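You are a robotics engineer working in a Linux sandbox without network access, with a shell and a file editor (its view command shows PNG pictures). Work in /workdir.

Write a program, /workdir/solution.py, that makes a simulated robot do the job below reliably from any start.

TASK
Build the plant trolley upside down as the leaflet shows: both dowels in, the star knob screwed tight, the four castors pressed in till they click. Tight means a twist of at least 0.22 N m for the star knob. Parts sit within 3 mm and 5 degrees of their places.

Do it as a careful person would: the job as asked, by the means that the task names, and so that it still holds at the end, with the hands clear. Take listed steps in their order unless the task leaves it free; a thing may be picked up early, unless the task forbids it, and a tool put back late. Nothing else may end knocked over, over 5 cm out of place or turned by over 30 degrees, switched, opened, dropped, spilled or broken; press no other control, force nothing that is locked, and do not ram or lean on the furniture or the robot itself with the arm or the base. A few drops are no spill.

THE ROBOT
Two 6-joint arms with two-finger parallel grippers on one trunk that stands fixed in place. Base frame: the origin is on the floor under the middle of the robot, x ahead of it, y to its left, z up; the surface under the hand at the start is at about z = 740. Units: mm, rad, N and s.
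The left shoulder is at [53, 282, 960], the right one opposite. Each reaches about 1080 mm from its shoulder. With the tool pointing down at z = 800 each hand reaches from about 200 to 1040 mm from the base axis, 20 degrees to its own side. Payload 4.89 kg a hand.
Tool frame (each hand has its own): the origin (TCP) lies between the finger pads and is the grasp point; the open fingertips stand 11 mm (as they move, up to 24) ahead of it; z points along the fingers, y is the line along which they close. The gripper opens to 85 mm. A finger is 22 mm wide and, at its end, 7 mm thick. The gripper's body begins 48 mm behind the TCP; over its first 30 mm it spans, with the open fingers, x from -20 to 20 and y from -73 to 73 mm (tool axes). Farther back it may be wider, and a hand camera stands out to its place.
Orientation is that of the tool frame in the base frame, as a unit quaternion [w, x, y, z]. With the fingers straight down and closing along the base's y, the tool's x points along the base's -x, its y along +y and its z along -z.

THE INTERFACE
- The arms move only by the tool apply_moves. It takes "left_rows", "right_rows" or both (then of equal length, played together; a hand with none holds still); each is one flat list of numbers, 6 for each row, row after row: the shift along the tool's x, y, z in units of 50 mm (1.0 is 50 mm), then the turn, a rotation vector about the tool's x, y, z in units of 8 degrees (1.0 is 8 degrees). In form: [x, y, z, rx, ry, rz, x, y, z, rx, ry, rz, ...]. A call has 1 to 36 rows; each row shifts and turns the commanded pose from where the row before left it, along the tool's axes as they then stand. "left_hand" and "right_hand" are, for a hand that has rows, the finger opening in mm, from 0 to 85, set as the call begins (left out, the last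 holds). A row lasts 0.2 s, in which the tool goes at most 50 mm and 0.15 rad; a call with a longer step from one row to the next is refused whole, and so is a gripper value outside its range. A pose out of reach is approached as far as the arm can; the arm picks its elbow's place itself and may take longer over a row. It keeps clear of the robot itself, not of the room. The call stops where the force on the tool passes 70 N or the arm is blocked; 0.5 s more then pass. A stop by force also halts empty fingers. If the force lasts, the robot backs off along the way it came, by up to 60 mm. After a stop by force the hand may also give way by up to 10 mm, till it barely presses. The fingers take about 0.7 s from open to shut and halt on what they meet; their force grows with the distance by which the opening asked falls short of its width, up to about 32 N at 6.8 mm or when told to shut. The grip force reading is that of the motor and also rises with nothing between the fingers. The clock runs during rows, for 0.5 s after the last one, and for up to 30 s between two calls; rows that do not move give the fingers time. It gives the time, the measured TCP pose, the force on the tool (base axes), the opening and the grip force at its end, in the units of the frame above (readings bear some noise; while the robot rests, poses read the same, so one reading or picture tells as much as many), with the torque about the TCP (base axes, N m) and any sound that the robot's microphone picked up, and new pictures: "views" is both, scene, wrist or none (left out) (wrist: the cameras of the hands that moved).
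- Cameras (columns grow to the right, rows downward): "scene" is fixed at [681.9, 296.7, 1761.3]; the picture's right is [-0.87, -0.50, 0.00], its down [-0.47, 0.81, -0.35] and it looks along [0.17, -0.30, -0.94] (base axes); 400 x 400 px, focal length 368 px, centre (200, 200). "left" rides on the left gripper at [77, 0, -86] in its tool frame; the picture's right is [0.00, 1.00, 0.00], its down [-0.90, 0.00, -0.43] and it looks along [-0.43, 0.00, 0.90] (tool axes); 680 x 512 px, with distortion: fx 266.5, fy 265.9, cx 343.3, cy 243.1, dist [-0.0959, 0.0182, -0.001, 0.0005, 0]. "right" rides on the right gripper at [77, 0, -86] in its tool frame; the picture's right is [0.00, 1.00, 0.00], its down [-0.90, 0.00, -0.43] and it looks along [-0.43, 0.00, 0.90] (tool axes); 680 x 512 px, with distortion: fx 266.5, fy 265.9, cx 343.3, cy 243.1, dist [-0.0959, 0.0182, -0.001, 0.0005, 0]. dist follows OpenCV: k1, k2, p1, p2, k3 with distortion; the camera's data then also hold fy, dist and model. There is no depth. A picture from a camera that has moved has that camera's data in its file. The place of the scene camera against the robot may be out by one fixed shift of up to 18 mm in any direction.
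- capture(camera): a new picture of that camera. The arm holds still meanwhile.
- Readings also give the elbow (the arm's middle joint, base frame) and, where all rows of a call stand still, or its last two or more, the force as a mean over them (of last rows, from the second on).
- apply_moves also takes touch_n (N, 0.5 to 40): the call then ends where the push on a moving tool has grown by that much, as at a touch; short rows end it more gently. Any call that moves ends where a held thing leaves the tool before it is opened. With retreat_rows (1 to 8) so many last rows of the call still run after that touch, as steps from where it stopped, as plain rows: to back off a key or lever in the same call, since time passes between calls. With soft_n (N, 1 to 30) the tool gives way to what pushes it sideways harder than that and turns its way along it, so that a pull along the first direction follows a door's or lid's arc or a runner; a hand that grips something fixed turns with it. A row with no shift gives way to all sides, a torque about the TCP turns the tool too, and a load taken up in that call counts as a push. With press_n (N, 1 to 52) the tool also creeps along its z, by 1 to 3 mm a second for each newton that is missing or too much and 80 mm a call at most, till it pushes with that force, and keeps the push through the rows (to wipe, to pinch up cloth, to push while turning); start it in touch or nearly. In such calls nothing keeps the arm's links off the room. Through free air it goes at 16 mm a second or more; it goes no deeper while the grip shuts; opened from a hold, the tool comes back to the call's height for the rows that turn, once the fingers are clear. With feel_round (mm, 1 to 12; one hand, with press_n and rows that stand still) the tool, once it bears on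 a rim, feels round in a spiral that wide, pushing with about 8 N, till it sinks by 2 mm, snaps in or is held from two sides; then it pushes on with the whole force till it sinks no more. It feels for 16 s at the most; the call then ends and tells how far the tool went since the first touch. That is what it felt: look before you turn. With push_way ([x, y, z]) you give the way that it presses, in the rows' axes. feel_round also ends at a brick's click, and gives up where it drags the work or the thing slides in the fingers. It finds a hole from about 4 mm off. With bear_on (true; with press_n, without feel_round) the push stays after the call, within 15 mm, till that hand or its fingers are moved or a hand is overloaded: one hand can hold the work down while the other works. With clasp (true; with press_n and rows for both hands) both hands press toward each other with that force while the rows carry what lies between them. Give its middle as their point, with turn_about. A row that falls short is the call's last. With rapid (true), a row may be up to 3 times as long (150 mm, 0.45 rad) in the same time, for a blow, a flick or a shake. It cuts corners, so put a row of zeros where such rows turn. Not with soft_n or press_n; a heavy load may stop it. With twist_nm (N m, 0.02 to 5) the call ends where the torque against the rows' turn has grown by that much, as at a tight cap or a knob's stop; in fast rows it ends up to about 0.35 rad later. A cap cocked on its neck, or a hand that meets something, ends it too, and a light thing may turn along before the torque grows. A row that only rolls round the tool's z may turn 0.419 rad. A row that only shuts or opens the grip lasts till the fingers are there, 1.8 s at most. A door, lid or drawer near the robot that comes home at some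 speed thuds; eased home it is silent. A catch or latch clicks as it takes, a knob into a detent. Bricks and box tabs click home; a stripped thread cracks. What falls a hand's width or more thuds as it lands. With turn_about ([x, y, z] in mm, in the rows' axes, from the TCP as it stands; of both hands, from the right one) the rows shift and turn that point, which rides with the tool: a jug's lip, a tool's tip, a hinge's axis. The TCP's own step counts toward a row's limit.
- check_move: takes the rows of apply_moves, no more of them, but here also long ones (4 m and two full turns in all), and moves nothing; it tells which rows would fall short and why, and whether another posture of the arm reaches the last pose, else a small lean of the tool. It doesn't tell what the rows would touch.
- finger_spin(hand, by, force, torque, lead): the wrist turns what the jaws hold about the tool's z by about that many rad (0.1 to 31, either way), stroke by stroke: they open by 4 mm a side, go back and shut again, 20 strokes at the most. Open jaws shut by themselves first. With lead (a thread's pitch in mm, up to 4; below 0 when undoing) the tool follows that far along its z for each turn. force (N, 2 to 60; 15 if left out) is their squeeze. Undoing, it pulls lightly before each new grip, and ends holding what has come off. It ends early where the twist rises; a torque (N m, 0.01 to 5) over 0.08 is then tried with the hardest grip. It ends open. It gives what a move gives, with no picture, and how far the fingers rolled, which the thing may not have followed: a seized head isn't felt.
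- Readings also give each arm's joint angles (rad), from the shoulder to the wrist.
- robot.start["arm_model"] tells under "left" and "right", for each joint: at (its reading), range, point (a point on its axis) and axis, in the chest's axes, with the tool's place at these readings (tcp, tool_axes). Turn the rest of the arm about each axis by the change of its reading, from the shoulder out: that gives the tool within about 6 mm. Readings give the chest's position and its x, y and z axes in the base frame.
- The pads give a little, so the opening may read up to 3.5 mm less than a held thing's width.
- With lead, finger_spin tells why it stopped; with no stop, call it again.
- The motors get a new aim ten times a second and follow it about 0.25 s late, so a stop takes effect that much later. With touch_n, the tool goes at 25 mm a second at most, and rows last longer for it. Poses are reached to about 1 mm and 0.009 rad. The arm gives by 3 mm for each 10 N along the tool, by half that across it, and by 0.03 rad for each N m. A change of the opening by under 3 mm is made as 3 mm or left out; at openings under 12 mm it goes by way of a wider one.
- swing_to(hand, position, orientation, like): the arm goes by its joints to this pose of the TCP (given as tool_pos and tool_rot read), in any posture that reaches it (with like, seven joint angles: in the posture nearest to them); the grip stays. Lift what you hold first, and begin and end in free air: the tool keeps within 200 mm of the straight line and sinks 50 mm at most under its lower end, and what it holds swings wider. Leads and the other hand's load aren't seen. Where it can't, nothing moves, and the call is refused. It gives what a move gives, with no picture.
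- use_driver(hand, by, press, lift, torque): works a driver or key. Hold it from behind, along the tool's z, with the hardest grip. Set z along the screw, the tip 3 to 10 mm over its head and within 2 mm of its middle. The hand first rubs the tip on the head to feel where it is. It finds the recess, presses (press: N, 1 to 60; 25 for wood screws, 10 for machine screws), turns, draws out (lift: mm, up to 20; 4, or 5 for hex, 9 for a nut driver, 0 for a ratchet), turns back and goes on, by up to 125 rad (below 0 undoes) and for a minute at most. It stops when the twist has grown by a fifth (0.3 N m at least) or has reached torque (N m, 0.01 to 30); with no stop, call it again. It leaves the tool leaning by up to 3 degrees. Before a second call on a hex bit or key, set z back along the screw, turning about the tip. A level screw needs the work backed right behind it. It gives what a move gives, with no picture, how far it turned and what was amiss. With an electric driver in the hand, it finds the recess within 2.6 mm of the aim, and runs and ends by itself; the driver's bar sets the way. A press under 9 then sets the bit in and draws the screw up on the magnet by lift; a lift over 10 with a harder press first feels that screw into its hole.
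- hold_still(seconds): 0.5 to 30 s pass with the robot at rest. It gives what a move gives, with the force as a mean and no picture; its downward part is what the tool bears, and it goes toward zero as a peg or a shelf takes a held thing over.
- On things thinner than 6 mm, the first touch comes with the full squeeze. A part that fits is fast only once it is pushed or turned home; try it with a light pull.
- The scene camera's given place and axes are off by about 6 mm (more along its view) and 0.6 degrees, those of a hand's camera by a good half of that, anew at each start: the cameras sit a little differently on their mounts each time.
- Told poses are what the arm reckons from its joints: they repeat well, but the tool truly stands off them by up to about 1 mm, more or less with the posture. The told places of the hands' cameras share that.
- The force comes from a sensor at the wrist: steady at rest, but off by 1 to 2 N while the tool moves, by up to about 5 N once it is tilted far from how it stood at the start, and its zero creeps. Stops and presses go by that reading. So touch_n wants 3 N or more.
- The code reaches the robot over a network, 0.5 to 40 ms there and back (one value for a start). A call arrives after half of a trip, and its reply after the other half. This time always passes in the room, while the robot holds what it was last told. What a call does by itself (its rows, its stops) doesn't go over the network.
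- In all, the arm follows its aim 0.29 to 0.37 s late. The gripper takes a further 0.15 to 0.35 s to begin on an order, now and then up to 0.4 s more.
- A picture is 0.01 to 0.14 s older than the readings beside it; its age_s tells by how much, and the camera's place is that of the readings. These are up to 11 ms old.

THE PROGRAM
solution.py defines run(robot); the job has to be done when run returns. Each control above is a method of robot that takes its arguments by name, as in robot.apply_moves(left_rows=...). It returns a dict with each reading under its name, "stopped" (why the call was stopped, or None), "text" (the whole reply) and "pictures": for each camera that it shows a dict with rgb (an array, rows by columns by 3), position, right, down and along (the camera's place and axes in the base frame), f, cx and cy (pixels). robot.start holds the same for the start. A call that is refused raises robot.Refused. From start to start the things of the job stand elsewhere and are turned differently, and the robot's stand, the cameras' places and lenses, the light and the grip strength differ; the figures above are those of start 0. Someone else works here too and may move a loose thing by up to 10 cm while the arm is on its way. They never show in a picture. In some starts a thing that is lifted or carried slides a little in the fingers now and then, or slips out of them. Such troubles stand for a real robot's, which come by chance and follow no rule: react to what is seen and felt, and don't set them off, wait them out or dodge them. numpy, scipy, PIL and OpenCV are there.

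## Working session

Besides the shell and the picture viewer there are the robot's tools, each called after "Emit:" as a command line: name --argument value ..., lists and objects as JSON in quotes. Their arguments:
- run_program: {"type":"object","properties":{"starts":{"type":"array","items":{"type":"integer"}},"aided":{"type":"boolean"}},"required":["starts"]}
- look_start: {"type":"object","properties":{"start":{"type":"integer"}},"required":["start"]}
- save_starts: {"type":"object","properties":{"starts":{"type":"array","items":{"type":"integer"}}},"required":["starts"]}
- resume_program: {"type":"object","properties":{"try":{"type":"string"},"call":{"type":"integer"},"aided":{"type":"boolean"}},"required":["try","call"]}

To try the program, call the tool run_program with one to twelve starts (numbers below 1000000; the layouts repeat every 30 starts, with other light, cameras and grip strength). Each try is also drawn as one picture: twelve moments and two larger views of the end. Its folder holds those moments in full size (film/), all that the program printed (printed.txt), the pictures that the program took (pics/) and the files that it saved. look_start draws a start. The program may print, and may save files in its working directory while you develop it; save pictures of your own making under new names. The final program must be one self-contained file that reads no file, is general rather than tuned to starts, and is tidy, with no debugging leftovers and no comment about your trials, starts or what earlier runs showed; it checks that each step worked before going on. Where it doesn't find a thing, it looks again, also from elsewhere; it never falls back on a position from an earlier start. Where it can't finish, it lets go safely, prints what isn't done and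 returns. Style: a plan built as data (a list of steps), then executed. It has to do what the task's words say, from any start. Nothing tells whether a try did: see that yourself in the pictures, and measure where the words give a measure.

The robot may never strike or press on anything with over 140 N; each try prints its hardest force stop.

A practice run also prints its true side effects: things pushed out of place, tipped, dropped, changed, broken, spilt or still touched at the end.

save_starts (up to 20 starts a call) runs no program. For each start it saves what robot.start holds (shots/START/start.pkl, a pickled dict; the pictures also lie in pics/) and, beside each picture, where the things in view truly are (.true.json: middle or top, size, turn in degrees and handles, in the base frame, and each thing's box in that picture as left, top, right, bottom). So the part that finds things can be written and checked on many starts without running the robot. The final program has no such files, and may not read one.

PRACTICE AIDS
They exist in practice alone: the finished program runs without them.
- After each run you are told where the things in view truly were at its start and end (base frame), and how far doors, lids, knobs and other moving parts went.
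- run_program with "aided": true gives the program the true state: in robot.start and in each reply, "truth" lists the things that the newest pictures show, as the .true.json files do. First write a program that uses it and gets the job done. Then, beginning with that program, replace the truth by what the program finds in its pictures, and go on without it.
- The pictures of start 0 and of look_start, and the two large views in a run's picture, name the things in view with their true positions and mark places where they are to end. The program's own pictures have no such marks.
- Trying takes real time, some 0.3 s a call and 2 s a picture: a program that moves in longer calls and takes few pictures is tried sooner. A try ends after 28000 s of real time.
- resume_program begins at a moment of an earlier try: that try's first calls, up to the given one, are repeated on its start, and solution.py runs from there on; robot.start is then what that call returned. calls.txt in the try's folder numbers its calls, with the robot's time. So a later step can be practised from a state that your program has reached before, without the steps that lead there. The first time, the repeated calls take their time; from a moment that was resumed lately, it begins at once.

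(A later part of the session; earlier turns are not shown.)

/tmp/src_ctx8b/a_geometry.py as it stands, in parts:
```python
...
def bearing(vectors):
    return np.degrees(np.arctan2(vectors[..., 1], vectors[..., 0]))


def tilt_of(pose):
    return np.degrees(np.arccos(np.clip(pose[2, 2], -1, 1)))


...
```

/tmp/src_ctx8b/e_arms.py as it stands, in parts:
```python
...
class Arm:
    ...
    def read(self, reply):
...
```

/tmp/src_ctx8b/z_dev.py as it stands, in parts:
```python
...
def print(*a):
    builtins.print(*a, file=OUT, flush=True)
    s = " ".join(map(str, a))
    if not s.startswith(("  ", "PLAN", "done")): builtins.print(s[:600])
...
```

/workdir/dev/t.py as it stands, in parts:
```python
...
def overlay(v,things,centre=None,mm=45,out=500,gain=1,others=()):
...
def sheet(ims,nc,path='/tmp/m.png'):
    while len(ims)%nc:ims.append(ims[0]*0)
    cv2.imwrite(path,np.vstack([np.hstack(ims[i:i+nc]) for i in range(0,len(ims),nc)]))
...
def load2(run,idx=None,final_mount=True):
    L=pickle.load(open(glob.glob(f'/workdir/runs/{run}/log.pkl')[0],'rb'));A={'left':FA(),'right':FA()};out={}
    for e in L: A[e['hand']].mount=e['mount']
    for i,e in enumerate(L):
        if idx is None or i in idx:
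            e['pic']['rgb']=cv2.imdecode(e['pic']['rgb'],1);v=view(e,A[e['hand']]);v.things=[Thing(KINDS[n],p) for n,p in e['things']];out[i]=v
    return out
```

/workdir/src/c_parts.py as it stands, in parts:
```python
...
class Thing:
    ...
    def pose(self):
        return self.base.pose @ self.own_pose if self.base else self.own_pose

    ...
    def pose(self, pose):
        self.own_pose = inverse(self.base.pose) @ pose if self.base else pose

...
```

```bash
cd /workdir; cat src/z_dev.py; cat dev/lg.sh; cat runs/038_start25/printed.txt | head -40; cat runs/038_start27/printed.txt | head -40
```

```text
# ================= development only
import pickle, time, traceback
np.set_printoptions(precision=1, suppress=True, linewidth=220)
LOG, TRUTH, CALLS = [], [], [0]
NAMES = {"deck": "trolley deck", "dowel": "locating dowel", "castor": "stem castor"}
TRUE_CENTRE = {"deck": (0, 0, 6), "star knob": (0, 0, -5.2), "castor": (-2.25, 0, -13.1)}
DROPS = {}      # {kind name: number of practice drops}
SEED = None
STOP_AFTER = None
import builtins, random
OUT = open("dev.txt", "w")
def print(*a):
    builtins.print(*a, file=OUT, flush=True)
    s = " ".join(map(str, a))
    if not s.startswith(("  ", "PLAN", "done")): builtins.print(s[:600])
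def six(M): return np.r_[place(M), turn_of(M)]
def true_off(thing):
    c = carry(thing.pose, np.array([TRUE_CENTRE.get(thing.kind.name, (0, 0, 0))], float))[0]
    s = f"{thing.kind.name} at {thing.at} yaw {bearing(thing.pose[:3,0]):.1f} tilt {tilt_of(thing.pose):.1f} sup {thing.support:.2f}"
    t = [x for x in TRUTH if x["name"] == NAMES.get(thing.kind.name, thing.kind.name)]
    if not t: return s
    x = min(t, key=lambda x: norm(np.array(x["centre"]) - c))
    d = c - x["centre"]
    return s + f" | err {d} true yaw {x['yaw']} tilt {x['tilt']}" + (" <<<<" if norm(d) > 2.5 else "")
class Spy:
    def __init__(s, r): s.r = r; s.start = r.start; s.Refused = r.Refused
    def __getattr__(s, n):
        def f(**k):
            o = getattr(s.r, n)(**k); CALLS[0] += 1; s.last = o
            if n == "capture":
                t = o.get("truth"); TRUTH[:] = (t["things"] if isinstance(t, dict) else t) or []
            return o
        return f
def say(arm, tag):
    print(f"  [{CALLS[0]} {arm.robot.last['clock']:.0f}s] {arm.side[0]} {tag} p{place(arm.pose)} e{place(arm.pose)-place(arm.aim)} er{turn_of(arm.pose@inverse(arm.aim))} F{arm.force} {"T"+str(arm.torque.round(2).tolist()) if VERBOSE[0] else ""} gap {arm.gap} spare {arm.posture(arm.pose)[1]:.0f} roll {arm.posture(arm.pose)[2]:.0f}", (arm.stopped or "").split("): ")[-1][:50 if "touch" in tag else 90], arm.heard)
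def hook(owner, name, before=None, after=None):
    old = getattr(owner, name) if owner else globals()[name]
    def new(*a, **k):
        if before: before(*a, **k)
        r = old(*a, **k)
        if after: after(r, *a, **k)
        return r
    setattr(owner, name, new) if owner else globals().__setitem__(name, new)
def logged(view, arm):
    pic = arm.robot.last["pictures"][arm.side]
    LOG.append(dict(hand=arm.side, pic={**pic, "rgb": cv2.imencode(".png", pic["rgb"])[1]}, p=place(arm.pose), R=arm.pose[:3, :3], gap=arm.gap, truth=list(TRUTH), mount=arm.mount, call=CALLS[0],
                    things=[(t.kind.name, t.pose) for t in CELL[0].things], load=arm.load and (arm.load.kind.name, arm.hold)))
CELL = []
hook(Cell, "__init__", after=lambda r, c, *a: CELL.append(c))
hook(Arm, "look", after=logged)
def surveyed(r, c, *a):
    for a in c.arms: print("  mount", a.side, six(a.mount).round(2).tolist())
    for t in c.things: print("  found", t.kind.name, t.at, round(bearing(t.pose[:3, 0]), 1), round(tilt_of(t.pose), 1), round(t.support, 2))
    print("  missing", [k.name for k, _ in c.missing], "views", len(LOG), "cpu", round(time.process_time()))
    if STOP_AFTER == "survey": raise KeyboardInterrupt
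hook(Cell, "survey", after=surveyed)
def chosen(t, *a):
    if not t: return
    g = t.grip; f = lambda T: f"az {bearing(T[:3,2]):.0f} lean {180-tilt_of(T):.0f} cam {T[2,0]:.1f} spare {t.arm.posture(T)[1]:.0f} roll {t.arm.posture(T)[2]:.0f}"
    print(f"PLAN {t.thing.kind.name} {t.thing.at} {t.arm.side} cost {t.cost:.2f} w {g.width} play {g.play} gc {g.cost:.1f} askew {norm(turn_of(inverse(g.tool)@g.approach)):.0f} | {f(t.start@g.approach)} -> {place(t.end)} {f(t.end@g.tool)}", "" if t.final else "LAY DOWN")
hook(None, "best_transfer", after=chosen)
hook(None, "mistaken", after=lambda r, t, *a: r and CELL and t in CELL[0].things and print(f"  v{len(LOG)-1} MISTAKEN ->", true_off(t)))
_locate = locate
def locate(thing, views, others):
    _locate(thing, views, others)
    if CELL and thing in CELL[0].things: print(f"  v{len(LOG)-1} located", true_off(thing))
hook(Cell, "check_hold", before=lambda c, a, v: setattr(a, "h0", a.hold), after=lambda r, c, a, v: print(f"  v{len(LOG)-1} hold d{six(a.hold@inverse(a.h0))}", true_off(a.load)))
WORK=[0]
hook(Cell,"offer",before=lambda c,a,s,w,seat:WORK.__setitem__(0,w))
_refine = refine
def refine(thing, views, slack, others):
    p = thing.pose; _refine(thing, views, slack, others)
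    if CELL and thing in CELL[0].fitted and (len(views)==1 and thing is WORK[0] or thing.support<.6): print(f"  v{len(LOG)-1} work d{thing.at-place(p)}", true_off(thing))
_move = Arm.move
RNG = random.Random()
CHANCE = 1.0
def move(arm, *g, **k):
    if arm.load and not hasattr(arm.load, "fell"): arm.load.fell = RNG.random() > CHANCE
    if arm.load and DROPS.get(arm.load.kind.name, 0) > 0 and not getattr(arm.load, "fell", 0) and "touch_n" not in k and (k.get("step") == 8 and k.get("rest") == 0 and RNG.random() < 0.35 or len(g) > 4):
        DROPS[arm.load.kind.name] -= 1; arm.load.fell = 1
        n = RNG.randrange(2, len(g) - 1) if len(g) > 4 else 1
        _move(arm, *g[:n], **{**k, "rest": 0})
        thing = arm.load; arm.load = None
        _move(arm, *g[n:n + 2], jaws=min(85, arm.gap + 30), rest=3)
        thing.pose = arm.pose @ arm.hold; arm.dropped.append(thing)
        raise Trouble(f"PRACTICE DROP of the {thing.kind.name} near {thing.at}")
    try: _move(arm, *g, **k)
    finally:
        quiet = "twist_nm" in k and not arm.stopped or (k.get("jaws") and k.get("wait") == 5) or (k.get("touch_n") == 8 and not arm.stopped)
        if not quiet and (arm.stopped or k.get("jaws") == 0 or "touch_n" in k or "press_n" in k or k.get("step") == 4 or arm.heard or norm(place(arm.pose) - place(arm.aim)) > 2 and k.get("rest") != 0 or (VERBOSE[0] and len(g) == 1)):
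            say(arm, " ".join(f"{a}={b}" for a, b in k.items() if a in ("jaws", "touch_n", "press_n", "twist_nm")))
            if "snap" not in arm.heard: arm.heard = ""
Arm.move = move
VERBOSE = [0]
_screw = Cell.screw_tight
def screw(c, a, h, w):
    VERBOSE[0] = 1
    try: _screw(c, a, h, w)
    finally: VERBOSE[0] = 0
PLAN[3].fasten = screw
hook(Cell, "confirm", before=lambda c, a, *r: setattr(a, "heard", ""))
_run = run
def run(robot):
    seed = SEED or int(time.time() * 1000) % 100000; RNG.seed(seed); print("  seed", seed)
    try: _run(Spy(robot))
    except KeyboardInterrupt: pass
    except Exception: print(traceback.format_exc())
    finally:
        print("calls", CALLS[0], "views", len(LOG), "cpu", round(time.process_time()))
        pickle.dump(LOG, open("log.pkl", "wb"))
#!/bin/bash
# lg.sh run pattern before after
grep -v " work d" /workdir/runs/$1/dev.txt | sed -e 's/the force on the tool changed.*/TOUCH/' -e 's/er\[[^]]*\] //' -e 's/ play 20.0//' -e 's/; the commanded.*//' | cut -c1-${5:-190} | grep -m${6:-1} -B$3 -A$4 -E "$2"
put in the dowels: PRACTICE DROP of the dowel near [911.4 158.8 805.3]
put in the dowels: the hand met something above the dowel
put in the dowels: the hand met something above the dowel
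put in the dowels: the hand met something above the dowel
put in the dowels: the hand met something above the dowel
put in the dowels: the dowel does not lie as that grip needs it
put in the dowels: the dowel does not lie as that grip needs it
put in the dowels: the hand met something above the dowel
put in the dowels: the hand met something above the dowel
put in the dowels: the hand met something above the dowel
put in the dowels: the hand met something above the dowel
put in the dowels: the hand met something above the dowel
put in the dowels: the hand met something above the dowel
put in the dowels: the hand met something above the dowel
put in the dowels: the hand met something above the dowel
stopped: no dowel was found that could be fitted; not done: put in the dowels, lay the lower batten over stud and dowels, lay the upper batten across it, screw the star knob tight, press in the castors
calls 236 views 57 cpu 185
put in the dowels: PRACTICE DROP of the dowel near [936.5 133.8 807.6]
screw the star knob tight: PRACTICE DROP of the star knob near [924.2  60.2 838.1]
screw the star knob tight: the hand met something above the star knob
press in the castors: PRACTICE DROP of the castor near [ 845.6 -225.3  834.5]
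press in the castors: PRACTICE DROP of the castor near [ 844.9 -225.5  834.5]
press in the castors: PRACTICE DROP of the castor near [997.1  -2.3 866.2]
press in the castors: PRACTICE DROP of the castor near [927.6  37.2 870.2]
press in the castors: the hand met something above the castor
press in the castors: the castor is not where it was
press in the castors: the hand met something above the castor
press in the castors: the hand met something above the castor
press in the castors: the castor is not where it was
press in the castors: the hand met something above the castor
press in the castors: the hand met something above the castor
press in the castors: the hand met something above the castor
press in the castors: the castor is not where it was
press in the castors: the hand met something above the castor
press in the castors: the hand met something above the castor
press in the castors: the hand met something above the castor
press in the castors: the hand met something above the castor
press in the castors: the hand met something above the castor
press in the castors: the hand met something above the castor
press in the castors: the hand met something above the castor
stopped: no castor was found that could be fitted; not done: press in the castors
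calls 697 views 139 cpu 414
```

```bash
cd /workdir; grep -v " work d" runs/038_start25/dev.txt | sed -e 's/the force on the tool changed.*/TOUCH/' -e 's/er\[[^]]*\] //' -e 's/; the commanded.*//' | cut -c1-210 | sed -n 14,110p
```

```text
  missing [] views 13 cpu 89
PLAN dowel [839.6 230.1 769.2] left cost 0.19 w 10 play 20.0 gc 0.0 askew 0 | az -40 lean 35 cam 0.6 spare 245 roll 142 -> [964.5  99.6 772.2] az -50 lean 35 cam 0.6 spare 81 roll 141 
  v14 located dowel at [839.4 230.  769.3] yaw -39.9 tilt 0.0 sup 0.65 | err [-0.6 -0.   1.3] true yaw -90.0 tilt 0
  [39 112s] l jaws=0 p[833.3 235.3 796.2] e[-0.1  0.3 -0.2] F[-0.3 -0.7  0.5]  gap 10.1 spare 245 roll 142  
put in the dowels: PRACTICE DROP of the dowel near [911.4 158.8 805.3]
PLAN dowel [899.7 230.2 767.6] left cost 0.40 w 10 play 20.0 gc 0.0 askew 0 | az -60 lean 35 cam 0.6 spare 156 roll 119 -> [964.5  99.6 772.2] az -70 lean 35 cam 0.6 spare 50 roll 118 
  v18 located dowel at [900.1 230.  768.6] yaw -60.0 tilt 0.0 sup 0.68 | err [0.1 0.  0.6] true yaw -90.0 tilt 0
  [56 146s] l jaws=0 p[896.1 236.7 795.7] e[-0.1 -0.1  0.1] F[-0.4  0.5  0.1]  gap 10.1 spare 155 roll 119  
  v19 hold d[-2.6 -0.1  4.1  0.  -0.8  0. ] dowel at [949.4 141.7 802.7] yaw -70.0 tilt 0.7 sup 0.69 | err [-0.6 -0.3 -4.3] true yaw -100.0 tilt 1 <<<<
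  v20 hold d[-0.1  0.  -0.  -0.  -0.  -0. ] dowel at [964.8 100.2 790.7] yaw -70.0 tilt 0.2 sup 0.61 | err [-0.2  0.2 -4.3] true yaw -100.0 tilt 1 <<<<
  [65 158s] l touch_n=5 p[962.  108.3 801.3] e[0.2 0.6 0.1] F[ 0.8 -0.1  0.2]  gap 10.1 spare 51 roll 118  
  [66 160s] l  p[962.3 108.4 800.2] e[0.5 0.6 4.9] F[-1.1  0.1  8.3]  gap 10.1 spare 50 roll 117  
  [67 161s] l  p[962.6 108.5 800.2] e[0.8 0.8 7.5] F[-1.3  0.2 11.2]  gap 10.1 spare 50 roll 117  
  v22 located dowel at [964.6 100.  768.4] yaw -70.1 tilt 0.0 sup 0.77 | err [-0.4 -0.  -4.6] true yaw -100.0 tilt 0 <<<<
PLAN dowel [859.  204.2 760.4] left cost 4.99 w 10 play 20.0 gc 0.0 askew 0 | az -34 lean 40 cam -0.6 spare 242 roll -28 -> [620.   -2.5 752.8] az 100 lean 50 cam 0.8 spare 38 roll -31 LAY DOWN
  v24 located dowel at [859.8 202.7 758.3] yaw -31.7 tilt 82.0 sup 0.68 | err [ 0.8 -1.3 -1.7] true yaw -122.0 tilt 90
  [84 193s] l touch_n=8 p[850.1 208.4 788.2] e[0. 0. 0.] F[ 0.2 -0.9  2.5]  gap 30.0 spare 224 roll -27 TOUCH
put in the dowels: the hand met something above the dowel
PLAN dowel [859.8 202.7 758.3] left cost 5.25 w 10 play 20.0 gc 0.1 askew 0 | az -32 lean 42 cam 0.7 spare 247 roll 155 -> [620.   -2.5 752.8] az 120 lean 40 cam -0.6 spare 40 roll 158 LAY DOWN
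  v26 located dowel at [858.4 204.5 759.2] yaw 147.5 tilt 90.0 sup 0.81 | err [-0.6  0.5 -0.8] true yaw -122.0 tilt 90
  [92 214s] l touch_n=8 p[842.6 214.7 786. ] e[0. 0. 0.] F[ 0.1 -0.2  2. ]  gap 30.0 spare 262 roll 156 TOUCH
put in the dowels: the hand met something above the dowel
PLAN dowel [858.4 204.5 759.2] left cost 5.72 w 10 play 20.0 gc 0.1 askew 0 | az -32 lean 50 cam -0.8 spare 260 roll -24 -> [620.   -2.5 752.8] az 120 lean 40 cam 0.6 spare 40 roll -22 LAY DOWN
  v28 located dowel at [859.9 202.8 759. ] yaw -29.7 tilt 82.0 sup 0.64 | err [ 0.9 -1.2 -1. ] true yaw -122.0 tilt 90
  [102 238s] l touch_n=8 p[846.5 211.9 787.4] e[0. 0. 0.] F[ 0.4 -0.4  1.6]  gap 30.0 spare 248 roll -25 TOUCH
put in the dowels: the hand met something above the dowel
PLAN dowel [859.9 202.8 759. ] left cost 6.62 w 10 play 20.0 gc 0.1 askew 0 | az -32 lean 42 cam 0.7 spare 246 roll 155 -> [620.   -2.5 752.8] az 120 lean 40 cam -0.6 spare 40 roll 158 LAY DOWN
  v30 located dowel at [858.5 204.6 758.4] yaw 147.0 tilt 90.0 sup 0.82 | err [-0.5  0.6 -1.6] true yaw -122.0 tilt 90
  [112 262s] l touch_n=8 p[843.1 214.6 785.7] e[0. 0. 0.] F[-0.3 -0.6  2.1]  gap 30.4 spare 261 roll 156 TOUCH
put in the dowels: the hand met something above the dowel
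PLAN dowel [858.5 204.6 758.4] left cost 7.25 w 10 play 20.0 gc 0.1 askew 0 | az -32 lean 50 cam -0.8 spare 259 roll -24 -> [620.   -2.5 752.8] az 120 lean 40 cam 0.6 spare 40 roll -22 LAY DOWN
  v32 located dowel at [857.4 204.9 758.2] yaw 143.9 tilt 90.0 sup 0.54 | err [-1.6  0.9 -1.8] true yaw -122.0 tilt 90 <<<<
put in the dowels: the dowel does not lie as that grip needs it
PLAN dowel [873.1 194.  750.1] left cost 12.81 w 25.8 play 20 gc 1.5 askew 5 | az 87 lean 0 cam 0.0 spare 84 roll -113 -> [717.5 100.  745. ] az -130 lean 0 cam -0.0 spare 198 roll -114 LAY DOWN
  v34 located dowel at [868.7 195.5 752.5] yaw -29.5 tilt 90.0 sup 0.35 | err [ 9.7 -8.5 -7.5] true yaw -122.0 tilt 90 <<<<
put in the dowels: the dowel does not lie as that grip needs it
PLAN dowel [858.5 203.8 757.7] left cost 7.38 w 10 play 20.0 gc 0.1 askew 0 | az -32 lean 50 cam -0.8 spare 259 roll -24 -> [620.   -2.5 752.8] az 120 lean 40 cam 0.6 spare 40 roll -22 LAY DOWN
  v36 located dowel at [862.  201.5 758.8] yaw -30.8 tilt 80.2 sup 0.66 | err [ 3.  -2.5 -1.2] true yaw -122.0 tilt 90 <<<<
  [130 312s] l touch_n=8 p[849.4 209.7 787.4] e[0. 0. 0.] F[ 0.1 -0.4  1.7]  gap 30.4 spare 243 roll -25 TOUCH
put in the dowels: the hand met something above the dowel
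PLAN dowel [862.  201.5 758.8] left cost 6.75 w 10 play 20.0 gc 0.1 askew 0 | az -32 lean 20 cam -0.3 spare 178 roll -27 -> [717.5 100.  752.8] az 80 lean 60 cam 0.9 spare 86 roll -51 LAY DOWN
  v38 located dowel at [861.3 202.1 758.4] yaw -31.2 tilt 70.7 sup 0.74 | err [ 2.3 -1.9 -1.6] true yaw -122.0 tilt 90 <<<<
  [138 328s] l touch_n=8 p[860.5 203.2 787.9] e[0. 0. 0.] F[-0.7 -0.9  1.4]  gap 30.0 spare 139 roll -26 TOUCH
put in the dowels: the hand met something above the dowel
PLAN dowel [861.3 202.1 758.4] left cost 5.48 w 10 play 20.0 gc 0.1 askew 0 | az -19 lean 32 cam 0.5 spare 224 roll 148 -> [620.   -2.5 752.8] az 100 lean 40 cam -0.6 spare 73 roll 144 LAY DOWN
  v40 located dowel at [858.8 204.1 759.6] yaw -121.3 tilt 90.0 sup 0.83 | err [-0.2  0.1 -0.4] true yaw -122.0 tilt 90
put in the dowels: the hand met something above the dowel
PLAN dowel [858.8 204.1 759.6] left cost 7.77 w 10 play 20.0 gc 0.2 askew 0 | az -31 lean 15 cam 0.3 spare 160 roll 153 -> [717.5 100.  745. ] az -40 lean 15 cam 0.3 spare 259 roll 154 LAY DOWN
  v42 located dowel at [859.  203.9 759.3] yaw -31.3 tilt 90.0 sup 0.80 | err [ 0.  -0.1 -0.7] true yaw -122.0 tilt 90
  [158 371s] l touch_n=8 p[857.7 205.5 788.1] e[0. 0. 0.] F[-0.3 -1.   2.2]  gap 30.0 spare 159 roll 152 TOUCH
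put in the dowels: the hand met something above the dowel
PLAN dowel [859.  203.9 759.3] left cost 8.11 w 10 play 20.0 gc 0.2 askew 0 | az 148 lean 15 cam 0.3 spare 30 roll -24 -> [717.5 100.  745. ] az 140 lean 15 cam 0.3 spare 128 roll -22 LAY DOWN
  v44 located dowel at [858.6 203.9 757.8] yaw 146.6 tilt 90.0 sup 0.79 | err [-0.4 -0.1 -2.2] true yaw -122.0 tilt 90
  [168 395s] l touch_n=8 p[861.3 202.9 788. ] e[0. 0. 0.] F[-0.1 -0.7  1.4]  gap 30.4 spare 31 roll -23 TOUCH
put in the dowels: the hand met something above the dowel
PLAN dowel [858.6 203.9 757.8] left cost 8.40 w 10 play 20.0 gc 0.1 askew 0 | az -32 lean 50 cam -0.8 spare 259 roll -24 -> [620.   -2.5 752.8] az 120 lean 40 cam 0.6 spare 40 roll -22 LAY DOWN
  v46 located dowel at [856.5 205.1 758.4] yaw 148.0 tilt 90.0 sup 0.58 | err [-2.5  1.1 -1.6] true yaw -122.0 tilt 90 <<<<
  [179 420s] l touch_n=8 p[840.1 214.5 785.7] e[0. 0. 0.] F[-0.2 -0.1  2.2]  gap 30.0 spare 265 roll -24 TOUCH
put in the dowels: the hand met something above the dowel
PLAN dowel [856.5 205.1 758.4] left cost 8.62 w 25.8 play 20 gc 1.2 askew 2 | az 144 lean 0 cam -0.0 spare 100 roll 66 -> [717.5 100.  745. ] az 50 lean 0 cam -0.0 spare 196 roll 65 LAY DOWN
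  v48 located dowel at [859.2 204.6 757.6] yaw -128.5 tilt 90.0 sup 0.80 | err [ 0.2  0.6 -2.4] true yaw -122.0 tilt 90
  [189 441s] l touch_n=8 p[859.2 203.9 783.9] e[0. 0. 0.] F[-0.1 -0.2  1.5]  gap 46.4 spare 96 roll 66 TOUCH
put in the dowels: the hand met something above the dowel
PLAN dowel [859.2 204.6 757.6] left cost 8.75 w 25.8 play 20 gc 1.2 askew 2 | az 140 lean 0 cam 0.0 spare 98 roll -114 -> [717.5 100.  745. ] az -130 lean 0 cam -0.0 spare 196 roll -115 LAY DOWN
  v50 located dowel at [858.8 204.5 759.3] yaw 59.9 tilt 90.0 sup 0.85 | err [-0.2  0.5 -0.7] true yaw -122.0 tilt 90
  [199 463s] l touch_n=8 p[859.2 204.  784.2] e[0. 0. 0.] F[-0.2  0.2  1.4]  gap 46.4 spare 97 roll -114 TOUCH
put in the dowels: the hand met something above the dowel
PLAN dowel [858.8 204.5 759.3] left cost 8.69 w 25.8 play 20 gc 1.9 askew 14 | az 79 lean 31 cam 0.5 spare 79 roll -95 -> [720.   0. 745.] az 50 lean 50 cam 0.8 spare 146 roll -95 LAY DOWN
  v52 located dowel at [858.8 204.  760.1] yaw 58.3 tilt 90.0 sup 0.83 | err [-0.2  0.   0.1] true yaw -122.0 tilt 90
  [208 481s] l jaws=0 p[859.8 199.3 782.7] e[ 0.4 -0.7  0.7] F[-0.6 -1.1  3.9]  gap 26.9 spare 77 roll -94  
  v53 hold d[-0.  0. -0. -0. -0.  0.] dowel at [719.8   0.3 766.5] yaw 61.2 tilt 90.0 sup 0.19 | err [-0.2 -0.7  0.5] true yaw -144.0 tilt 90
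  [213 490s] l touch_n=5 p[712.6  -8.8 765.1] e[0. 0. 0.] F[-0.7 -0.6  3.7]  gap 26.9 spare 145 roll -94 TOUCH
PLAN dowel [719.9  -0.  745. ] right cost 3.04 w 10 play 20.0 gc 0.0 askew 0 | az -40 lean 40 cam -0.6 spare 178 roll -70 -> [ 757.5 -102.5  752.8] az 100 lean 50 cam 0.8 spare 184 roll -72 LAY DOWN
  v55 located dowel at [722.8   1.1 744. ] yaw 131.0 tilt 90.0 sup 0.61 | err [-0.2 -0.9 -1. ] true yaw -144.0 tilt 90
  [227 522s] r jaws=0 p[713.6  11.2 766. ] e[-0.3 -0.7  0.5] F[-1.4  0.8 -0.7]  gap 9.7 spare 147 roll -84  
  v56 hold d[-2.8  0.1 -6.8 -0.   2.6  0. ] dowel at [ 758.6 -109.1  778.5] yaw -79.9 tilt 2.8 sup 0.43 | err [ 0.6 -6.1  3.5] true yaw -94.0 tilt 1 <<<<
  [232 532s] r touch_n=5 p[ 759.9 -117.9  767.4] e[0. 0. 0.] F[-0.4 -0.9 -0.2]  gap 9.7 spare 185 roll -74 TOUCH
stopped: no dowel was found that could be fitted; not done: put in the dowels, lay the lower batten over stud and dowels, lay the upper batten across it, screw the star knob tight, press in the castors
  [235 540s] r jaws=None p[ 620.4 -459.1 1031.8] e[0.5 1.  1.9] F[-1.5  1.1 -1.9]  gap 30.4 spare 360 roll -147  
calls 236 views 57 cpu 185
```

```bash
cd /workdir; grep -v " work d" runs/038_start27/dev.txt | sed -e 's/the force on the tool changed.*/TOUCH/' -e 's/er\[[^]]*\] //' -e 's/; the commanded.*//' | cut -c1-210 | tail -75; cat dev/t.py
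```

```text
  v98 hold d[ 0.1 -0.1  0.1 -0.   0.   0. ] castor at [965.6 -68.6 841.8] yaw -62.3 tilt 0.1 sup 0.65 | err [-0.4  0.5  1.7] true yaw -63.0 tilt 3
  [531 1213s] l touch_n=5 p[958.6 -56.6 826. ] e[0. 0. 0.] F[0.6 1.6 2.5]  gap 23.2 spare 38 roll 145 TOUCH
  [532 1215s] l  p[958.  -55.9 823.7] e[-0.6  0.7 14.2] F[-3.2  2.9 22.2]  gap 22.8 spare 40 roll 145  snap
  [533 1216s] l  p[958.4 -56.  824. ] e[-0.2  0.6  0.8] F[0.4 4.  3. ]  gap 22.8 spare 39 roll 145  snap
  v100 located castor at [965.8 -69.3 818.7] yaw -63.1 tilt 0.0 sup 0.72 | err [ 0.7 -0.3 -0.4] true yaw -63.0 tilt 0
PLAN castor [1049.7  -27.6  780.8] right cost 25.91 w 67.5 play 20 gc 1.5 askew 5 | az 32 lean 40 cam 0.6 spare 9 roll -164 -> [720.    0.  753.3] az 47 lean 40 cam 0.6 spare 293 roll -157 LAY DOWN
  [540 1232s] l jaws=None p[ 619.6  458.8 1031.8] e[-0.5 -1.1  1.8] F[-0.2  0.5 -0.7]  gap 85.2 spare 361 roll 147  
  v102 located castor at [1048.8  -27.8  782.4] yaw -137.6 tilt 90.0 sup 0.72 | err [ 0.7  0.4 -0.6] true yaw -136.0 tilt 94
  [550 1249s] r touch_n=8 p[1028.6  -23.5  801.2] e[0. 0. 0.] F[ 0.  -1.  -2.1]  gap 85.2 spare 10 roll -163 TOUCH
press in the castors: the hand met something above the castor
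PLAN castor [1048.8  -27.8  782.4] right cost 24.08 w 67.5 play 20 gc 1.4 askew 3 | az 32 lean 40 cam -0.6 spare 10 roll 16 -> [ 635.  -150.   759.8] az -129 lean 50 cam 0.8 spare 90 roll 17 LAY DOWN
  v104 located castor at [1049.1  -27.4  785.6] yaw -138.6 tilt 90.0 sup 0.52 | err [1.1 0.9 2.6] true yaw -136.0 tilt 94 <<<<
press in the castors: the castor is not where it was
PLAN castor [1049.1  -27.9  782.4] right cost 24.04 w 67.5 play 20 gc 1.4 askew 4 | az 32 lean 40 cam -0.6 spare 10 roll 16 -> [ 635.  -150.   759.8] az -129 lean 50 cam 0.8 spare 90 roll 17 LAY DOWN
  v108 located castor at [1048.2  -27.5  785.9] yaw -140.2 tilt 90.0 sup 0.66 | err [0.6 1.  2.9] true yaw -136.0 tilt 94 <<<<
press in the castors: the hand met something above the castor
PLAN castor [1048.2  -27.5  785.9] right cost 21.76 w 67.5 play 20 gc 1.5 askew 10 | az 25 lean 41 cam 0.6 spare 7 roll -160 -> [720.    0.  753.3] az 47 lean 41 cam 0.7 spare 289 roll -157 LAY DOWN
  v110 located castor at [1049.   -28.2  782.2] yaw -137.0 tilt 90.0 sup 0.73 | err [ 0.7 -0.  -0.8] true yaw -136.0 tilt 94
  [576 1319s] r touch_n=8 p[1034.6  -20.5  807. ] e[0. 0. 0.] F[-0.3 -1.6 -1.9]  gap 85.2 spare 6 roll -157 TOUCH
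press in the castors: the hand met something above the castor
PLAN castor [1049.   -28.2  782.2] right cost 26.15 w 67.5 play 20 gc 1.4 askew 2 | az 32 lean 40 cam -0.6 spare 10 roll 16 -> [ 635.  -150.   759.8] az -129 lean 50 cam 0.8 spare 90 roll 17 LAY DOWN
  v112 located castor at [1049.2  -27.4  783.5] yaw -138.0 tilt 92.0 sup 0.65 | err [1.1 0.9 1. ] true yaw -135.0 tilt 94
press in the castors: the castor is not where it was
PLAN castor [1049.3  -27.8  782.1] right cost 26.85 w 67.5 play 20 gc 1.5 askew 4 | az 24 lean 40 cam 0.6 spare 11 roll -172 -> [720.    0.  753.3] az 47 lean 40 cam 0.6 spare 293 roll -157 LAY DOWN
  v116 located castor at [1049.   -27.8  783. ] yaw -137.0 tilt 90.0 sup 0.73 | err [ 0.7  0.3 -0. ] true yaw -135.0 tilt 94
  [594 1369s] r touch_n=8 p[1029.   -21.9  802.9] e[0. 0. 0.] F[ 0.7 -1.3 -1.3]  gap 85.2 spare 11 roll -171 TOUCH
press in the castors: the hand met something above the castor
PLAN castor [1049.   -27.8  783. ] right cost 25.35 w 67.5 play 20 gc 1.4 askew 2 | az 32 lean 40 cam -0.6 spare 10 roll 16 -> [ 635.  -150.   759.8] az -129 lean 50 cam 0.8 spare 90 roll 17 LAY DOWN
  v118 located castor at [1048.4  -27.3  784.4] yaw -139.5 tilt 90.0 sup 0.60 | err [0.6 1.1 1.4] true yaw -135.0 tilt 94
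  [603 1418s] r touch_n=8 p[1029.5  -21.9  803.4] e[0. 0. 0.] F[ 0.4 -1.8 -1.6]  gap 85.2 spare 10 roll 13 TOUCH
press in the castors: the hand met something above the castor
PLAN castor [1048.4  -27.3  784.4] left cost 25.52 w 6 play 20 gc 1.6 askew 8 | az -33 lean 41 cam 0.6 spare 25 roll 152 -> [ 722.5 -100.   753.3] az -38 lean 40 cam 0.6 spare 274 roll 154 LAY DOWN
  v120 located castor at [1049.2  -27.8  782.3] yaw -136.7 tilt 90.0 sup 0.68 | err [ 0.8  0.3 -0.7] true yaw -135.0 tilt 94
  [611 1441s] l touch_n=8 p[1013.5   20.1  810.8] e[0. 0. 0.] F[0.  1.2 0.4]  gap 26.4 spare 27 roll 155 TOUCH
press in the castors: the hand met something above the castor
PLAN castor [1049.2  -27.8  782.3] right cost 28.04 w 67.5 play 20 gc 1.4 askew 2 | az 32 lean 40 cam -0.6 spare 10 roll 16 -> [ 635.  -150.   759.8] az -129 lean 50 cam 0.8 spare 90 roll 17 LAY DOWN
  [613 1451s] l jaws=None p[ 617.8  459.1 1027.7] e[-2.3 -0.8 -2.3] F[ 0.   0.7 -0.7]  gap 26.4 spare 366 roll 146  
  [615 1459s] r jaws=85 p[979.  -55.4 854.9] e[ 0.5 -0.2  2.1] F[-0.1 -1.5 -2.5]  gap 85.2 spare 71 roll 17  
  v122 located castor at [1049.4  -27.   785.9] yaw -138.7 tilt 90.0 sup 0.59 | err [1.5 1.3 2.9] true yaw -135.0 tilt 94 <<<<
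press in the castors: the castor is not where it was
PLAN castor [1049.   -28.3  782.9] right cost 27.39 w 67.5 play 20 gc 1.4 askew 4 | az 32 lean 40 cam -0.6 spare 10 roll 16 -> [ 635.  -150.   759.8] az -129 lean 50 cam 0.8 spare 90 roll 17 LAY DOWN
  v126 located castor at [1048.7  -27.1  785.7] yaw -140.3 tilt 90.0 sup 0.57 | err [1.1 1.4 2.7] true yaw -135.0 tilt 94 <<<<
  [631 1555s] r touch_n=8 p[1030.2  -22.8  803.1] e[0. 0. 0.] F[ 0.7 -2.1 -2.2]  gap 85.2 spare 10 roll 13 TOUCH
press in the castors: the hand met something above the castor
PLAN castor [1048.7  -27.1  785.7] right cost 25.21 w 67.5 play 20 gc 1.4 askew 2 | az 24 lean 40 cam 0.6 spare 11 roll -172 -> [720.    0.  753.3] az 47 lean 40 cam 0.6 spare 293 roll -157 LAY DOWN
  v128 located castor at [1048.9  -27.9  782.8] yaw -137.7 tilt 90.0 sup 0.72 | err [ 0.8  0.3 -0.2] true yaw -135.0 tilt 94
  [640 1575s] r touch_n=8 p[1029.1  -22.3  802.9] e[0. 0. 0.] F[ 0.9 -0.4 -1.3]  gap 85.2 spare 13 roll -170 TOUCH
press in the castors: the hand met something above the castor
PLAN castor [1048.9  -27.9  782.8] left cost 27.67 w 6 play 20 gc 1.6 askew 7 | az -33 lean 41 cam -0.6 spare 25 roll -27 -> [ 722.5 -100.   753.3] az -38 lean 41 cam -0.6 spare 275 roll -26 LAY DOWN
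  [642 1584s] r jaws=None p[ 619.8 -459.  1033.1] e[-0.3  1.1  3.1] F[ 0.3 -0.1 -1.9]  gap 85.2 spare 360 roll -147  
  v130 located castor at [1049.3  -28.6  781.7] yaw -136.5 tilt 93.2 sup 0.66 | err [ 1.  -0.6 -0.6] true yaw -135.0 tilt 94
  [652 1605s] l touch_n=8 p[1014.7   18.9  811.5] e[0. 0. 0.] F[0.3 0.8 1. ]  gap 25.6 spare 20 roll -27 TOUCH
press in the castors: the hand met something above the castor
PLAN castor [1049.3  -28.6  781.7] left cost 27.11 w 6 play 20 gc 1.7 askew 11 | az -49 lean 41 cam 0.6 spare 12 roll 137 -> [ 722.5 -100.   753.3] az -60 lean 46 cam 0.7 spare 261 roll 133 LAY DOWN
  v132 located castor at [1049.2  -27.6  782.3] yaw -136.3 tilt 90.0 sup 0.69 | err [ 0.8  0.4 -0.7] true yaw -135.0 tilt 94
  [661 1627s] l touch_n=8 p[1016.7   25.   810.3] e[0. 0. 0.] F[0.6 1.5 1. ]  gap 25.6 spare 21 roll 138 TOUCH
press in the castors: the hand met something above the castor
PLAN castor [1049.2  -27.6  782.3] right cost 29.84 w 67.5 play 20 gc 1.9 askew 14 | az 16 lean 40 cam -0.6 spare 9 roll 1 -> [ 635.  -150.   759.8] az -169 lean 50 cam 0.8 spare 66 roll -3 LAY DOWN
  [665 1646s] r jaws=85 p[972.1 -37.8 855.9] e[ 2.2 -1.7 -3.8] F[ 0.4 -1.  -2.4]  gap 85.2 spare 69 roll 1  
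  v134 located castor at [1050.9  -28.1  783.1] yaw -138.7 tilt 90.0 sup 0.60 | err [3.  0.3 0.1] true yaw -135.0 tilt 94 <<<<
  [673 1656s] r touch_n=8 p[1031.1  -19.2  803.1] e[0. 0. 0.] F[ 0.3 -1.3 -1.8]  gap 85.2 spare 7 roll -1 TOUCH
press in the castors: the hand met something above the castor
PLAN castor [1050.9  -28.1  783.1] right cost 29.79 w 67.5 play 20 gc 1.5 askew 4 | az 24 lean 40 cam 0.6 spare 9 roll -172 -> [720.    0.  753.3] az 47 lean 40 cam 0.6 spare 293 roll -157 LAY DOWN
  v136 located castor at [1048.8  -27.9  783. ] yaw -137.2 tilt 90.0 sup 0.73 | err [0.6 0.3 0. ] true yaw -135.0 tilt 94
  [682 1678s] r touch_n=8 p[1028.3  -21.6  802.9] e[0. 0. 0.] F[ 0.8 -1.2 -1.4]  gap 85.2 spare 12 roll -170 TOUCH
press in the castors: the hand met something above the castor
PLAN castor [1048.8  -27.9  783. ] left cost 29.07 w 6 play 20 gc 1.9 askew 14 | az -25 lean 41 cam 0.6 spare 27 roll 160 -> [ 722.5 -100.   753.3] az -38 lean 39 cam 0.6 spare 272 roll 154 LAY DOWN
  [684 1687s] r jaws=None p[ 619.5 -458.7 1032.7] e[-0.6  1.4  2.7] F[ 0.3 -0.1 -1.3]  gap 85.2 spare 360 roll -147  
  [686 1694s] l jaws=85 p[957.4  42.3 860.7] e[-0.6 -1.4  1.9] F[-0.4  1.  -1.2]  gap 85.2 spare 89 roll 159  
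  v138 located castor at [1049.1  -28.   782.5] yaw -136.7 tilt 90.0 sup 0.71 | err [ 0.7  0.1 -0.5] true yaw -135.0 tilt 94
  [694 1705s] l touch_n=8 p[1011.8   19.   810.9] e[0. 0. 0.] F[-0.1  0.7  0.7]  gap 26.0 spare 29 roll 160 TOUCH
press in the castors: the hand met something above the castor
stopped: no castor was found that could be fitted; not done: press in the castors
  [696 1711s] l jaws=None p[ 618.   457.4 1029.7] e[-2.2 -2.5 -0.3] F[-0.3  0.6 -0.7]  gap 26.0 spare 364 roll 147  
calls 697 views 139 cpu 414
import pickle,glob,time,sys,types
exec(''.join(open(f).read() for f in sorted(glob.glob('/workdir/src/[a-y]_*.py'))))
DEBUG=0
np.set_printoptions(precision=2,suppress=True,linewidth=200)
class FA:
    def __init__(s):s.mount=np.eye(4);s.load=None
def view(e,arm):
    arm.pose=shift(e['p']);arm.pose[:3,:3]=e['R'];arm.gap=e['gap'];v=View(e['pic'],arm);v.rgb=e['pic']['rgb'];v.e=e;return v
def load(s):
    L=pickle.load(open(f'/workdir/runs/{"017" if s==1 else "018"}_start{s}/log.pkl','rb'));A={'left':FA(),'right':FA()}
    return [view(e,A[e['hand']]) for e in L]
def overlay(v,things,centre=None,mm=45,out=500,gain=1,others=()):
    if centre is None: s=out/680;M=np.array([[s,0,0],[0,s,0.]]);size=(out,int(512*s))
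    else:
        u,w=v.project(np.array(centre,float));s=out/2/(mm*266/norm(centre-place(v.camera))*1.1);M=np.array([[s,0,out/2-u*s],[0,s,out/2-w*s]]);size=(out,out)
    im=cv2.warpAffine(v.rgb[:,:,::-1],M,size,flags=cv2.INTER_CUBIC)
    if gain!=1:im=np.clip((im-45.)*gain,0,255).astype(np.uint8)
    for t in things:
        P,_=v.outline(t,others)
        for q in v.project(P)@M[:,:2].T+M[:,2]: cv2.circle(im,(int(q[0]*16),int(q[1]*16)),16 if s>1.5 else 8,(0,255,0),-1,cv2.LINE_AA,4)
    return im
def sheet(ims,nc,path='/tmp/m.png'):
    while len(ims)%nc:ims.append(ims[0]*0)
    cv2.imwrite(path,np.vstack([np.hstack(ims[i:i+nc]) for i in range(0,len(ims),nc)]))
def nominal():
    T=lambda sh,p,yaw:Thing(sh,shift(p)@turn(yaw*UP))
    return dict(deck=T(DECK,(965,40,770),90),low=T(LOWER,(935,302,774),0),up=T(UPPER,(935,388,774),0),d0=T(DOWEL,(840,230,768),0),d1=T(DOWEL,(900,230,768),0),knob=T(KNOB,(850,-130,771.7),0),
      **{f'c{i}':T(CASTOR,(x,y-11,803),-90) for i,(x,y) in enumerate([(845,-215),(925,-215),(845,-300),(925,-300)])})
def six(M): return np.r_[place(M),turn_of(M)]
from scipy.spatial import cKDTree
def shapefit(make,x,cases,ws=(6,5,4,3,2,2),lam=20):
    x=np.array(x,float)
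    for w in ws:
        sh=make(x);D=[cKDTree(make(x+d*.02).edges[:,0]) for d in np.eye(len(x))];A=[];B=[]
        for pose,v in cases:
            t=Thing(sh,pose);P,T=v.outline(t,())
            if len(P)<5:continue
            m,st,G=v.measure(P,T,w);G=G@pose[:3,:3];L=carry(inverse(pose),P)
            J=np.array([(np.clip(d.data[d.query(L)[1]]-L,-.05,.05)*G).sum(1)/.02 for d in D]).T
            k=np.sqrt(st/(1+(3*m/w)**2));A.append(J*k[:,None]);B.append(m*k)
        A=np.vstack(A);B=np.concatenate(B);x=x+np.linalg.solve(A.T@A+np.eye(len(x))*lam,A.T@B)
    print(x,round(B.std(),3),len(B));return x
MOUNTS=pickle.load(open('/workdir/dev/mounts.pkl','rb'))
KINDS={k.name:k for k in (DECK,DOWEL,LOWER,UPPER,KNOB,CASTOR)}
def load2(run,idx=None,final_mount=True):
    L=pickle.load(open(glob.glob(f'/workdir/runs/{run}/log.pkl')[0],'rb'));A={'left':FA(),'right':FA()};out={}
    for e in L: A[e['hand']].mount=e['mount']
    for i,e in enumerate(L):
        if idx is None or i in idx:
            e['pic']['rgb']=cv2.imdecode(e['pic']['rgb'],1);v=view(e,A[e['hand']]);v.things=[Thing(KINDS[n],p) for n,p in e['things']];out[i]=v
    return out
```

```bash
cd /workdir; ls runs | sed 's/_.*//' | sort | uniq -c | tr '\n' ' '; echo; grep -l "slipped out\|slid too far" runs/0{2[3-9],3*}_*/printed.txt | while read f; do echo "$f: $(grep -c PRACTICE $f) practice; $(grep 'slipped out\|slid too far' $f | cut -c1-90 | tr '\n' ';')"; done; for f in runs/03[12]_*/printed.txt; do echo "$f $(grep -v '^calls' $f | tr '\n' ';' | cut -c1-250)"; done; cat src/b_shapes.py | sed -n 70,105p
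```

```text
      1 002       1 004       1 005       1 006       1 007       1 008       1 009       1 010       1 011       1 012       1 013       1 014       1 015       1 016       1 017       8 018       1 019       2 020       1 021       1 022       1 023       2 024       6 025       4 026       6 027       4 028       6 029       4 030       6 031      12 032       6 033       2 034       6 035       4 036       6 037       6 038 
runs/023_start10/printed.txt: 0 practice; press in the castors: the castor slipped out of the fingers;press in the castors: the castor slipped out of the fingers;press in the castors: the castor slipped out of the fingers;
runs/024_start11/printed.txt: 0 practice; lay the upper batten across it: the upper batten slipped out of the fingers;
runs/025_start12/printed.txt: 0 practice; press in the castors: the castor slipped out of the fingers;
runs/025_start14/printed.txt: 0 practice; lay the upper batten across it: the upper batten slipped out of the fingers;press in the castors: the castor slipped out of the fingers;
runs/025_start16/printed.txt: 0 practice; lay the upper batten across it: the upper batten slipped out of the fingers;
runs/026_start19/printed.txt: 4 practice; press in the castors: the castor slipped out of the fingers;
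runs/027_start16/printed.txt: 0 practice; press in the castors: the castor slipped out of the fingers;
runs/028_start18/printed.txt: 7 practice; put in the dowels: the dowel slipped out of the fingers;screw the star knob tight: the star knob slipped out of the fingers;
runs/028_start24/printed.txt: 7 practice; lay the upper batten across it: the upper batten has slid too far in the fingers;lay the upper batten across it: the upper batten has slid too far in the fingers;lay the upper batten across it: the upper batten has slid too far in the fingers;press in the castors: the castor slipped out of the fingers;
runs/029_start24/printed.txt: 7 practice; press in the castors: the castor slipped out of the fingers;
runs/029_start28/printed.txt: 5 practice; lay the upper batten across it: the upper batten slipped out of the fingers;
runs/029_start29/printed.txt: 4 practice; put in the dowels: the dowel slipped out of the fingers;press in the castors: the castor slipped out of the fingers;press in the castors: the castor slipped out of the fingers;
runs/030_start28/printed.txt: 5 practice; lay the lower batten over stud and dowels: the lower batten slipped out of the fingers;lay the lower batten over stud and dowels: the lower batten slipped out of the fingers;
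runs/031_start62/printed.txt: 0 practice; press in the castors: the castor has slid too far in the fingers;press in the castors: the castor has slid too far in the fingers;
runs/032_start4000/printed.txt: 0 practice; press in the castors: the castor slipped out of the fingers;
runs/032_start9015/printed.txt: 0 practice; press in the castors: the castor has slid too far in the fingers;
runs/033_start14/printed.txt: 6 practice; lay the upper batten across it: the upper batten slipped out of the fingers;
runs/033_start4000/printed.txt: 3 practice; press in the castors: the castor slipped out of the fingers;
runs/033_start62/printed.txt: 5 practice; lay the lower batten over stud and dowels: the lower batten slipped out of the fingers;lay the lower batten over stud and dowels: the lower batten slipped out of the fingers;
runs/034_start19/printed.txt: 2 practice; lay the upper batten across it: the upper batten slipped out of the fingers;
runs/034_start4000/printed.txt: 5 practice; lay the upper batten across it: the upper batten slipped out of the fingers;
runs/035_start3/printed.txt: 3 practice; lay the upper batten across it: the upper batten slipped out of the fingers;
runs/035_start6/printed.txt: 6 practice; press in the castors: the castor slipped out of the fingers;
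runs/035_start7/printed.txt: 7 practice; put in the dowels: the dowel has slid too far in the fingers;
runs/036_start10/printed.txt: 5 practice; press in the castors: the castor has slid too far in the fingers;the castor slipped out of the fingers;press in the castors: the castor has slid too far in the fingers;press in the castors: the castor slipped out of the fingers;
runs/036_start19/printed.txt: 5 practice; press in the castors: the castor has slid too far in the fingers;
runs/036_start8/printed.txt: 5 practice; press in the castors: the castor has slid too far in the fingers;
runs/037_start11/printed.txt: 5 practice; press in the castors: the castor slipped out of the fingers;
runs/037_start12/printed.txt: 7 practice; press in the castors: the castor slipped out of the fingers;press in the castors: the castor slipped out of the fingers;
runs/037_start16/printed.txt: 5 practice; lay the upper batten across it: the upper batten slipped out of the fingers;press in the castors: the castor slipped out of the fingers;
runs/037_start17/printed.txt: 5 practice; put in the dowels: the dowel has slid too far in the fingers;
runs/038_start11/printed.txt: 5 practice; press in the castors: the castor slipped out of the fingers;
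runs/038_start22/printed.txt: 6 practice; press in the castors: the castor has slid too far in the fingers;
runs/031_start124/printed.txt 
runs/031_start155/printed.txt 
runs/031_start186/printed.txt 
runs/031_start31/printed.txt 
runs/031_start62/printed.txt press in the castors: the castor has slid too far in the fingers;press in the castors: the castor has slid too far in the fingers;
runs/031_start93/printed.txt 
runs/032_start10006/printed.txt 
runs/032_start1027/printed.txt 
runs/032_start11027/printed.txt 
runs/032_start12018/printed.txt 
runs/032_start2018/printed.txt 
runs/032_start3009/printed.txt 
runs/032_start4000/printed.txt press in the castors: the castor slipped out of the fingers;
runs/032_start5021/printed.txt 
runs/032_start6012/printed.txt 
runs/032_start7003/printed.txt 
runs/032_start8024/printed.txt 
runs/032_start9015/printed.txt press in the castors: the castor has slid too far in the fingers;press in the castors: the castor does not lie as that grip needs it;press in the castors: the castor does not lie as that grip needs it;press in the castors: the castor did not click;pr
            edges.append(solid.marks[~np.any(buried + [np.zeros(len(solid.marks), bool)], 0)])
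        self.points = np.vstack([*pieces, np.vstack(edges)[::4, 0]])
        self.radius = norm(self.points).max()
        self.marks = np.vstack([*marks, *edges] if outlined else marks)


def fingertip(gap):
    """How far the fingers' ends stand ahead of the TCP at this opening."""
    return np.sqrt(57.15 ** 2 - (gap / 2 - 6) ** 2) - 33


@lru_cache
def gripper(gap):
    """The gripper in the tool's axes. Its marks are the borders of the grey strips on the pads."""
    y, z = gap / 2, fingertip(gap)
    finger = [[box((-11, 11), (y, y + 7), (z - 37.5, z))],
              [box((-7.5, 7.5), (y + 7, y + 14), (z - 9,)), box((-7.5, 7.5), (y + 7, y + 19), (z - 44,))],
              [box((-19.5, 19.5), (y + 3, y + 16), (z - 50, z - 43)), box((-19.5, 19.5), (6, 20), (-88,))],
              [box((-14, 14), (y + 8, y + 36), (z - 54, z - 43)), box((-14, 14), (30, 73), (-95,))]]
    palm = np.vstack([box((-18, 18), (-24, 24), (-48,)), box((-37, 37), (-40, 40), (-100, -75))])
    marks = []
    for side in (-1, 1):
        strip = box((11,), (side * (y + 1.64), side * (y + 6.69)), (z - 37.6, z - 3.7))
        borders = [(0, 1), (2, 3)] + [(0, 2), (1, 3)] * 3     # the short ones count threefold
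        marks += [edge(strip[a], strip[b], (ALONG, UP)) for a, b in borders]
    pieces = [np.vstack(piece) * [1, side, 1] for piece in finger for side in (-1, 1)]
    return Shape(pieces + [palm], marks, outlined=False)


@lru_cache
def hand_points(gap):
    """Points of the gripper, its camera and the wrist, for judging clearance."""
    y, z = gap / 2, fingertip(gap)
    tips = box((-11, -5, 5, 11), (-y - 7, -y, y, y + 7), (z - 10, z - 5, z))
    wrist = [ring(42, z, 12) for z in range(-270, -110, 30)]
    return np.vstack([tips, gripper(gap).points, box((55, 100), (-25, 0, 25), (-115, -75)), *wrist])
```

```bash
cd /workdir; cat > dev/e28.py <<'E'
exec(open('/workdir/dev/t.py').read())
V=load2('038_start27',[101,102,119,120])
rm=[overlay(v,[],None,out=680) for v in V.values()]
sheet(rm,2)
for t in V[102].things: print(t.kind.name,t.at,round(bearing(t.pose[:3,0])),round(tilt_of(t.pose)))
E
rm -f /tmp/m.png; python dev/e28.py
```

```text
deck [965.45  40.83 769.39] -92 0
dowel [968.03 100.77 772.37] -72 0
dowel [962.86 -19.12 772.4 ] -37 0
lower batten [965.04  40.59 778.37] -93 0
upper batten [965.29  40.83 778.37] -3 0
star knob [965.42  40.84 804.09] -65 0
castor [1074.39   30.12  818.46] -33 0
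castor [961.28 133.23 818.35] -138 0
castor [965.57 -69.12 818.39] -63 0
castor [1049.74  -27.56  780.76] -139 90
```

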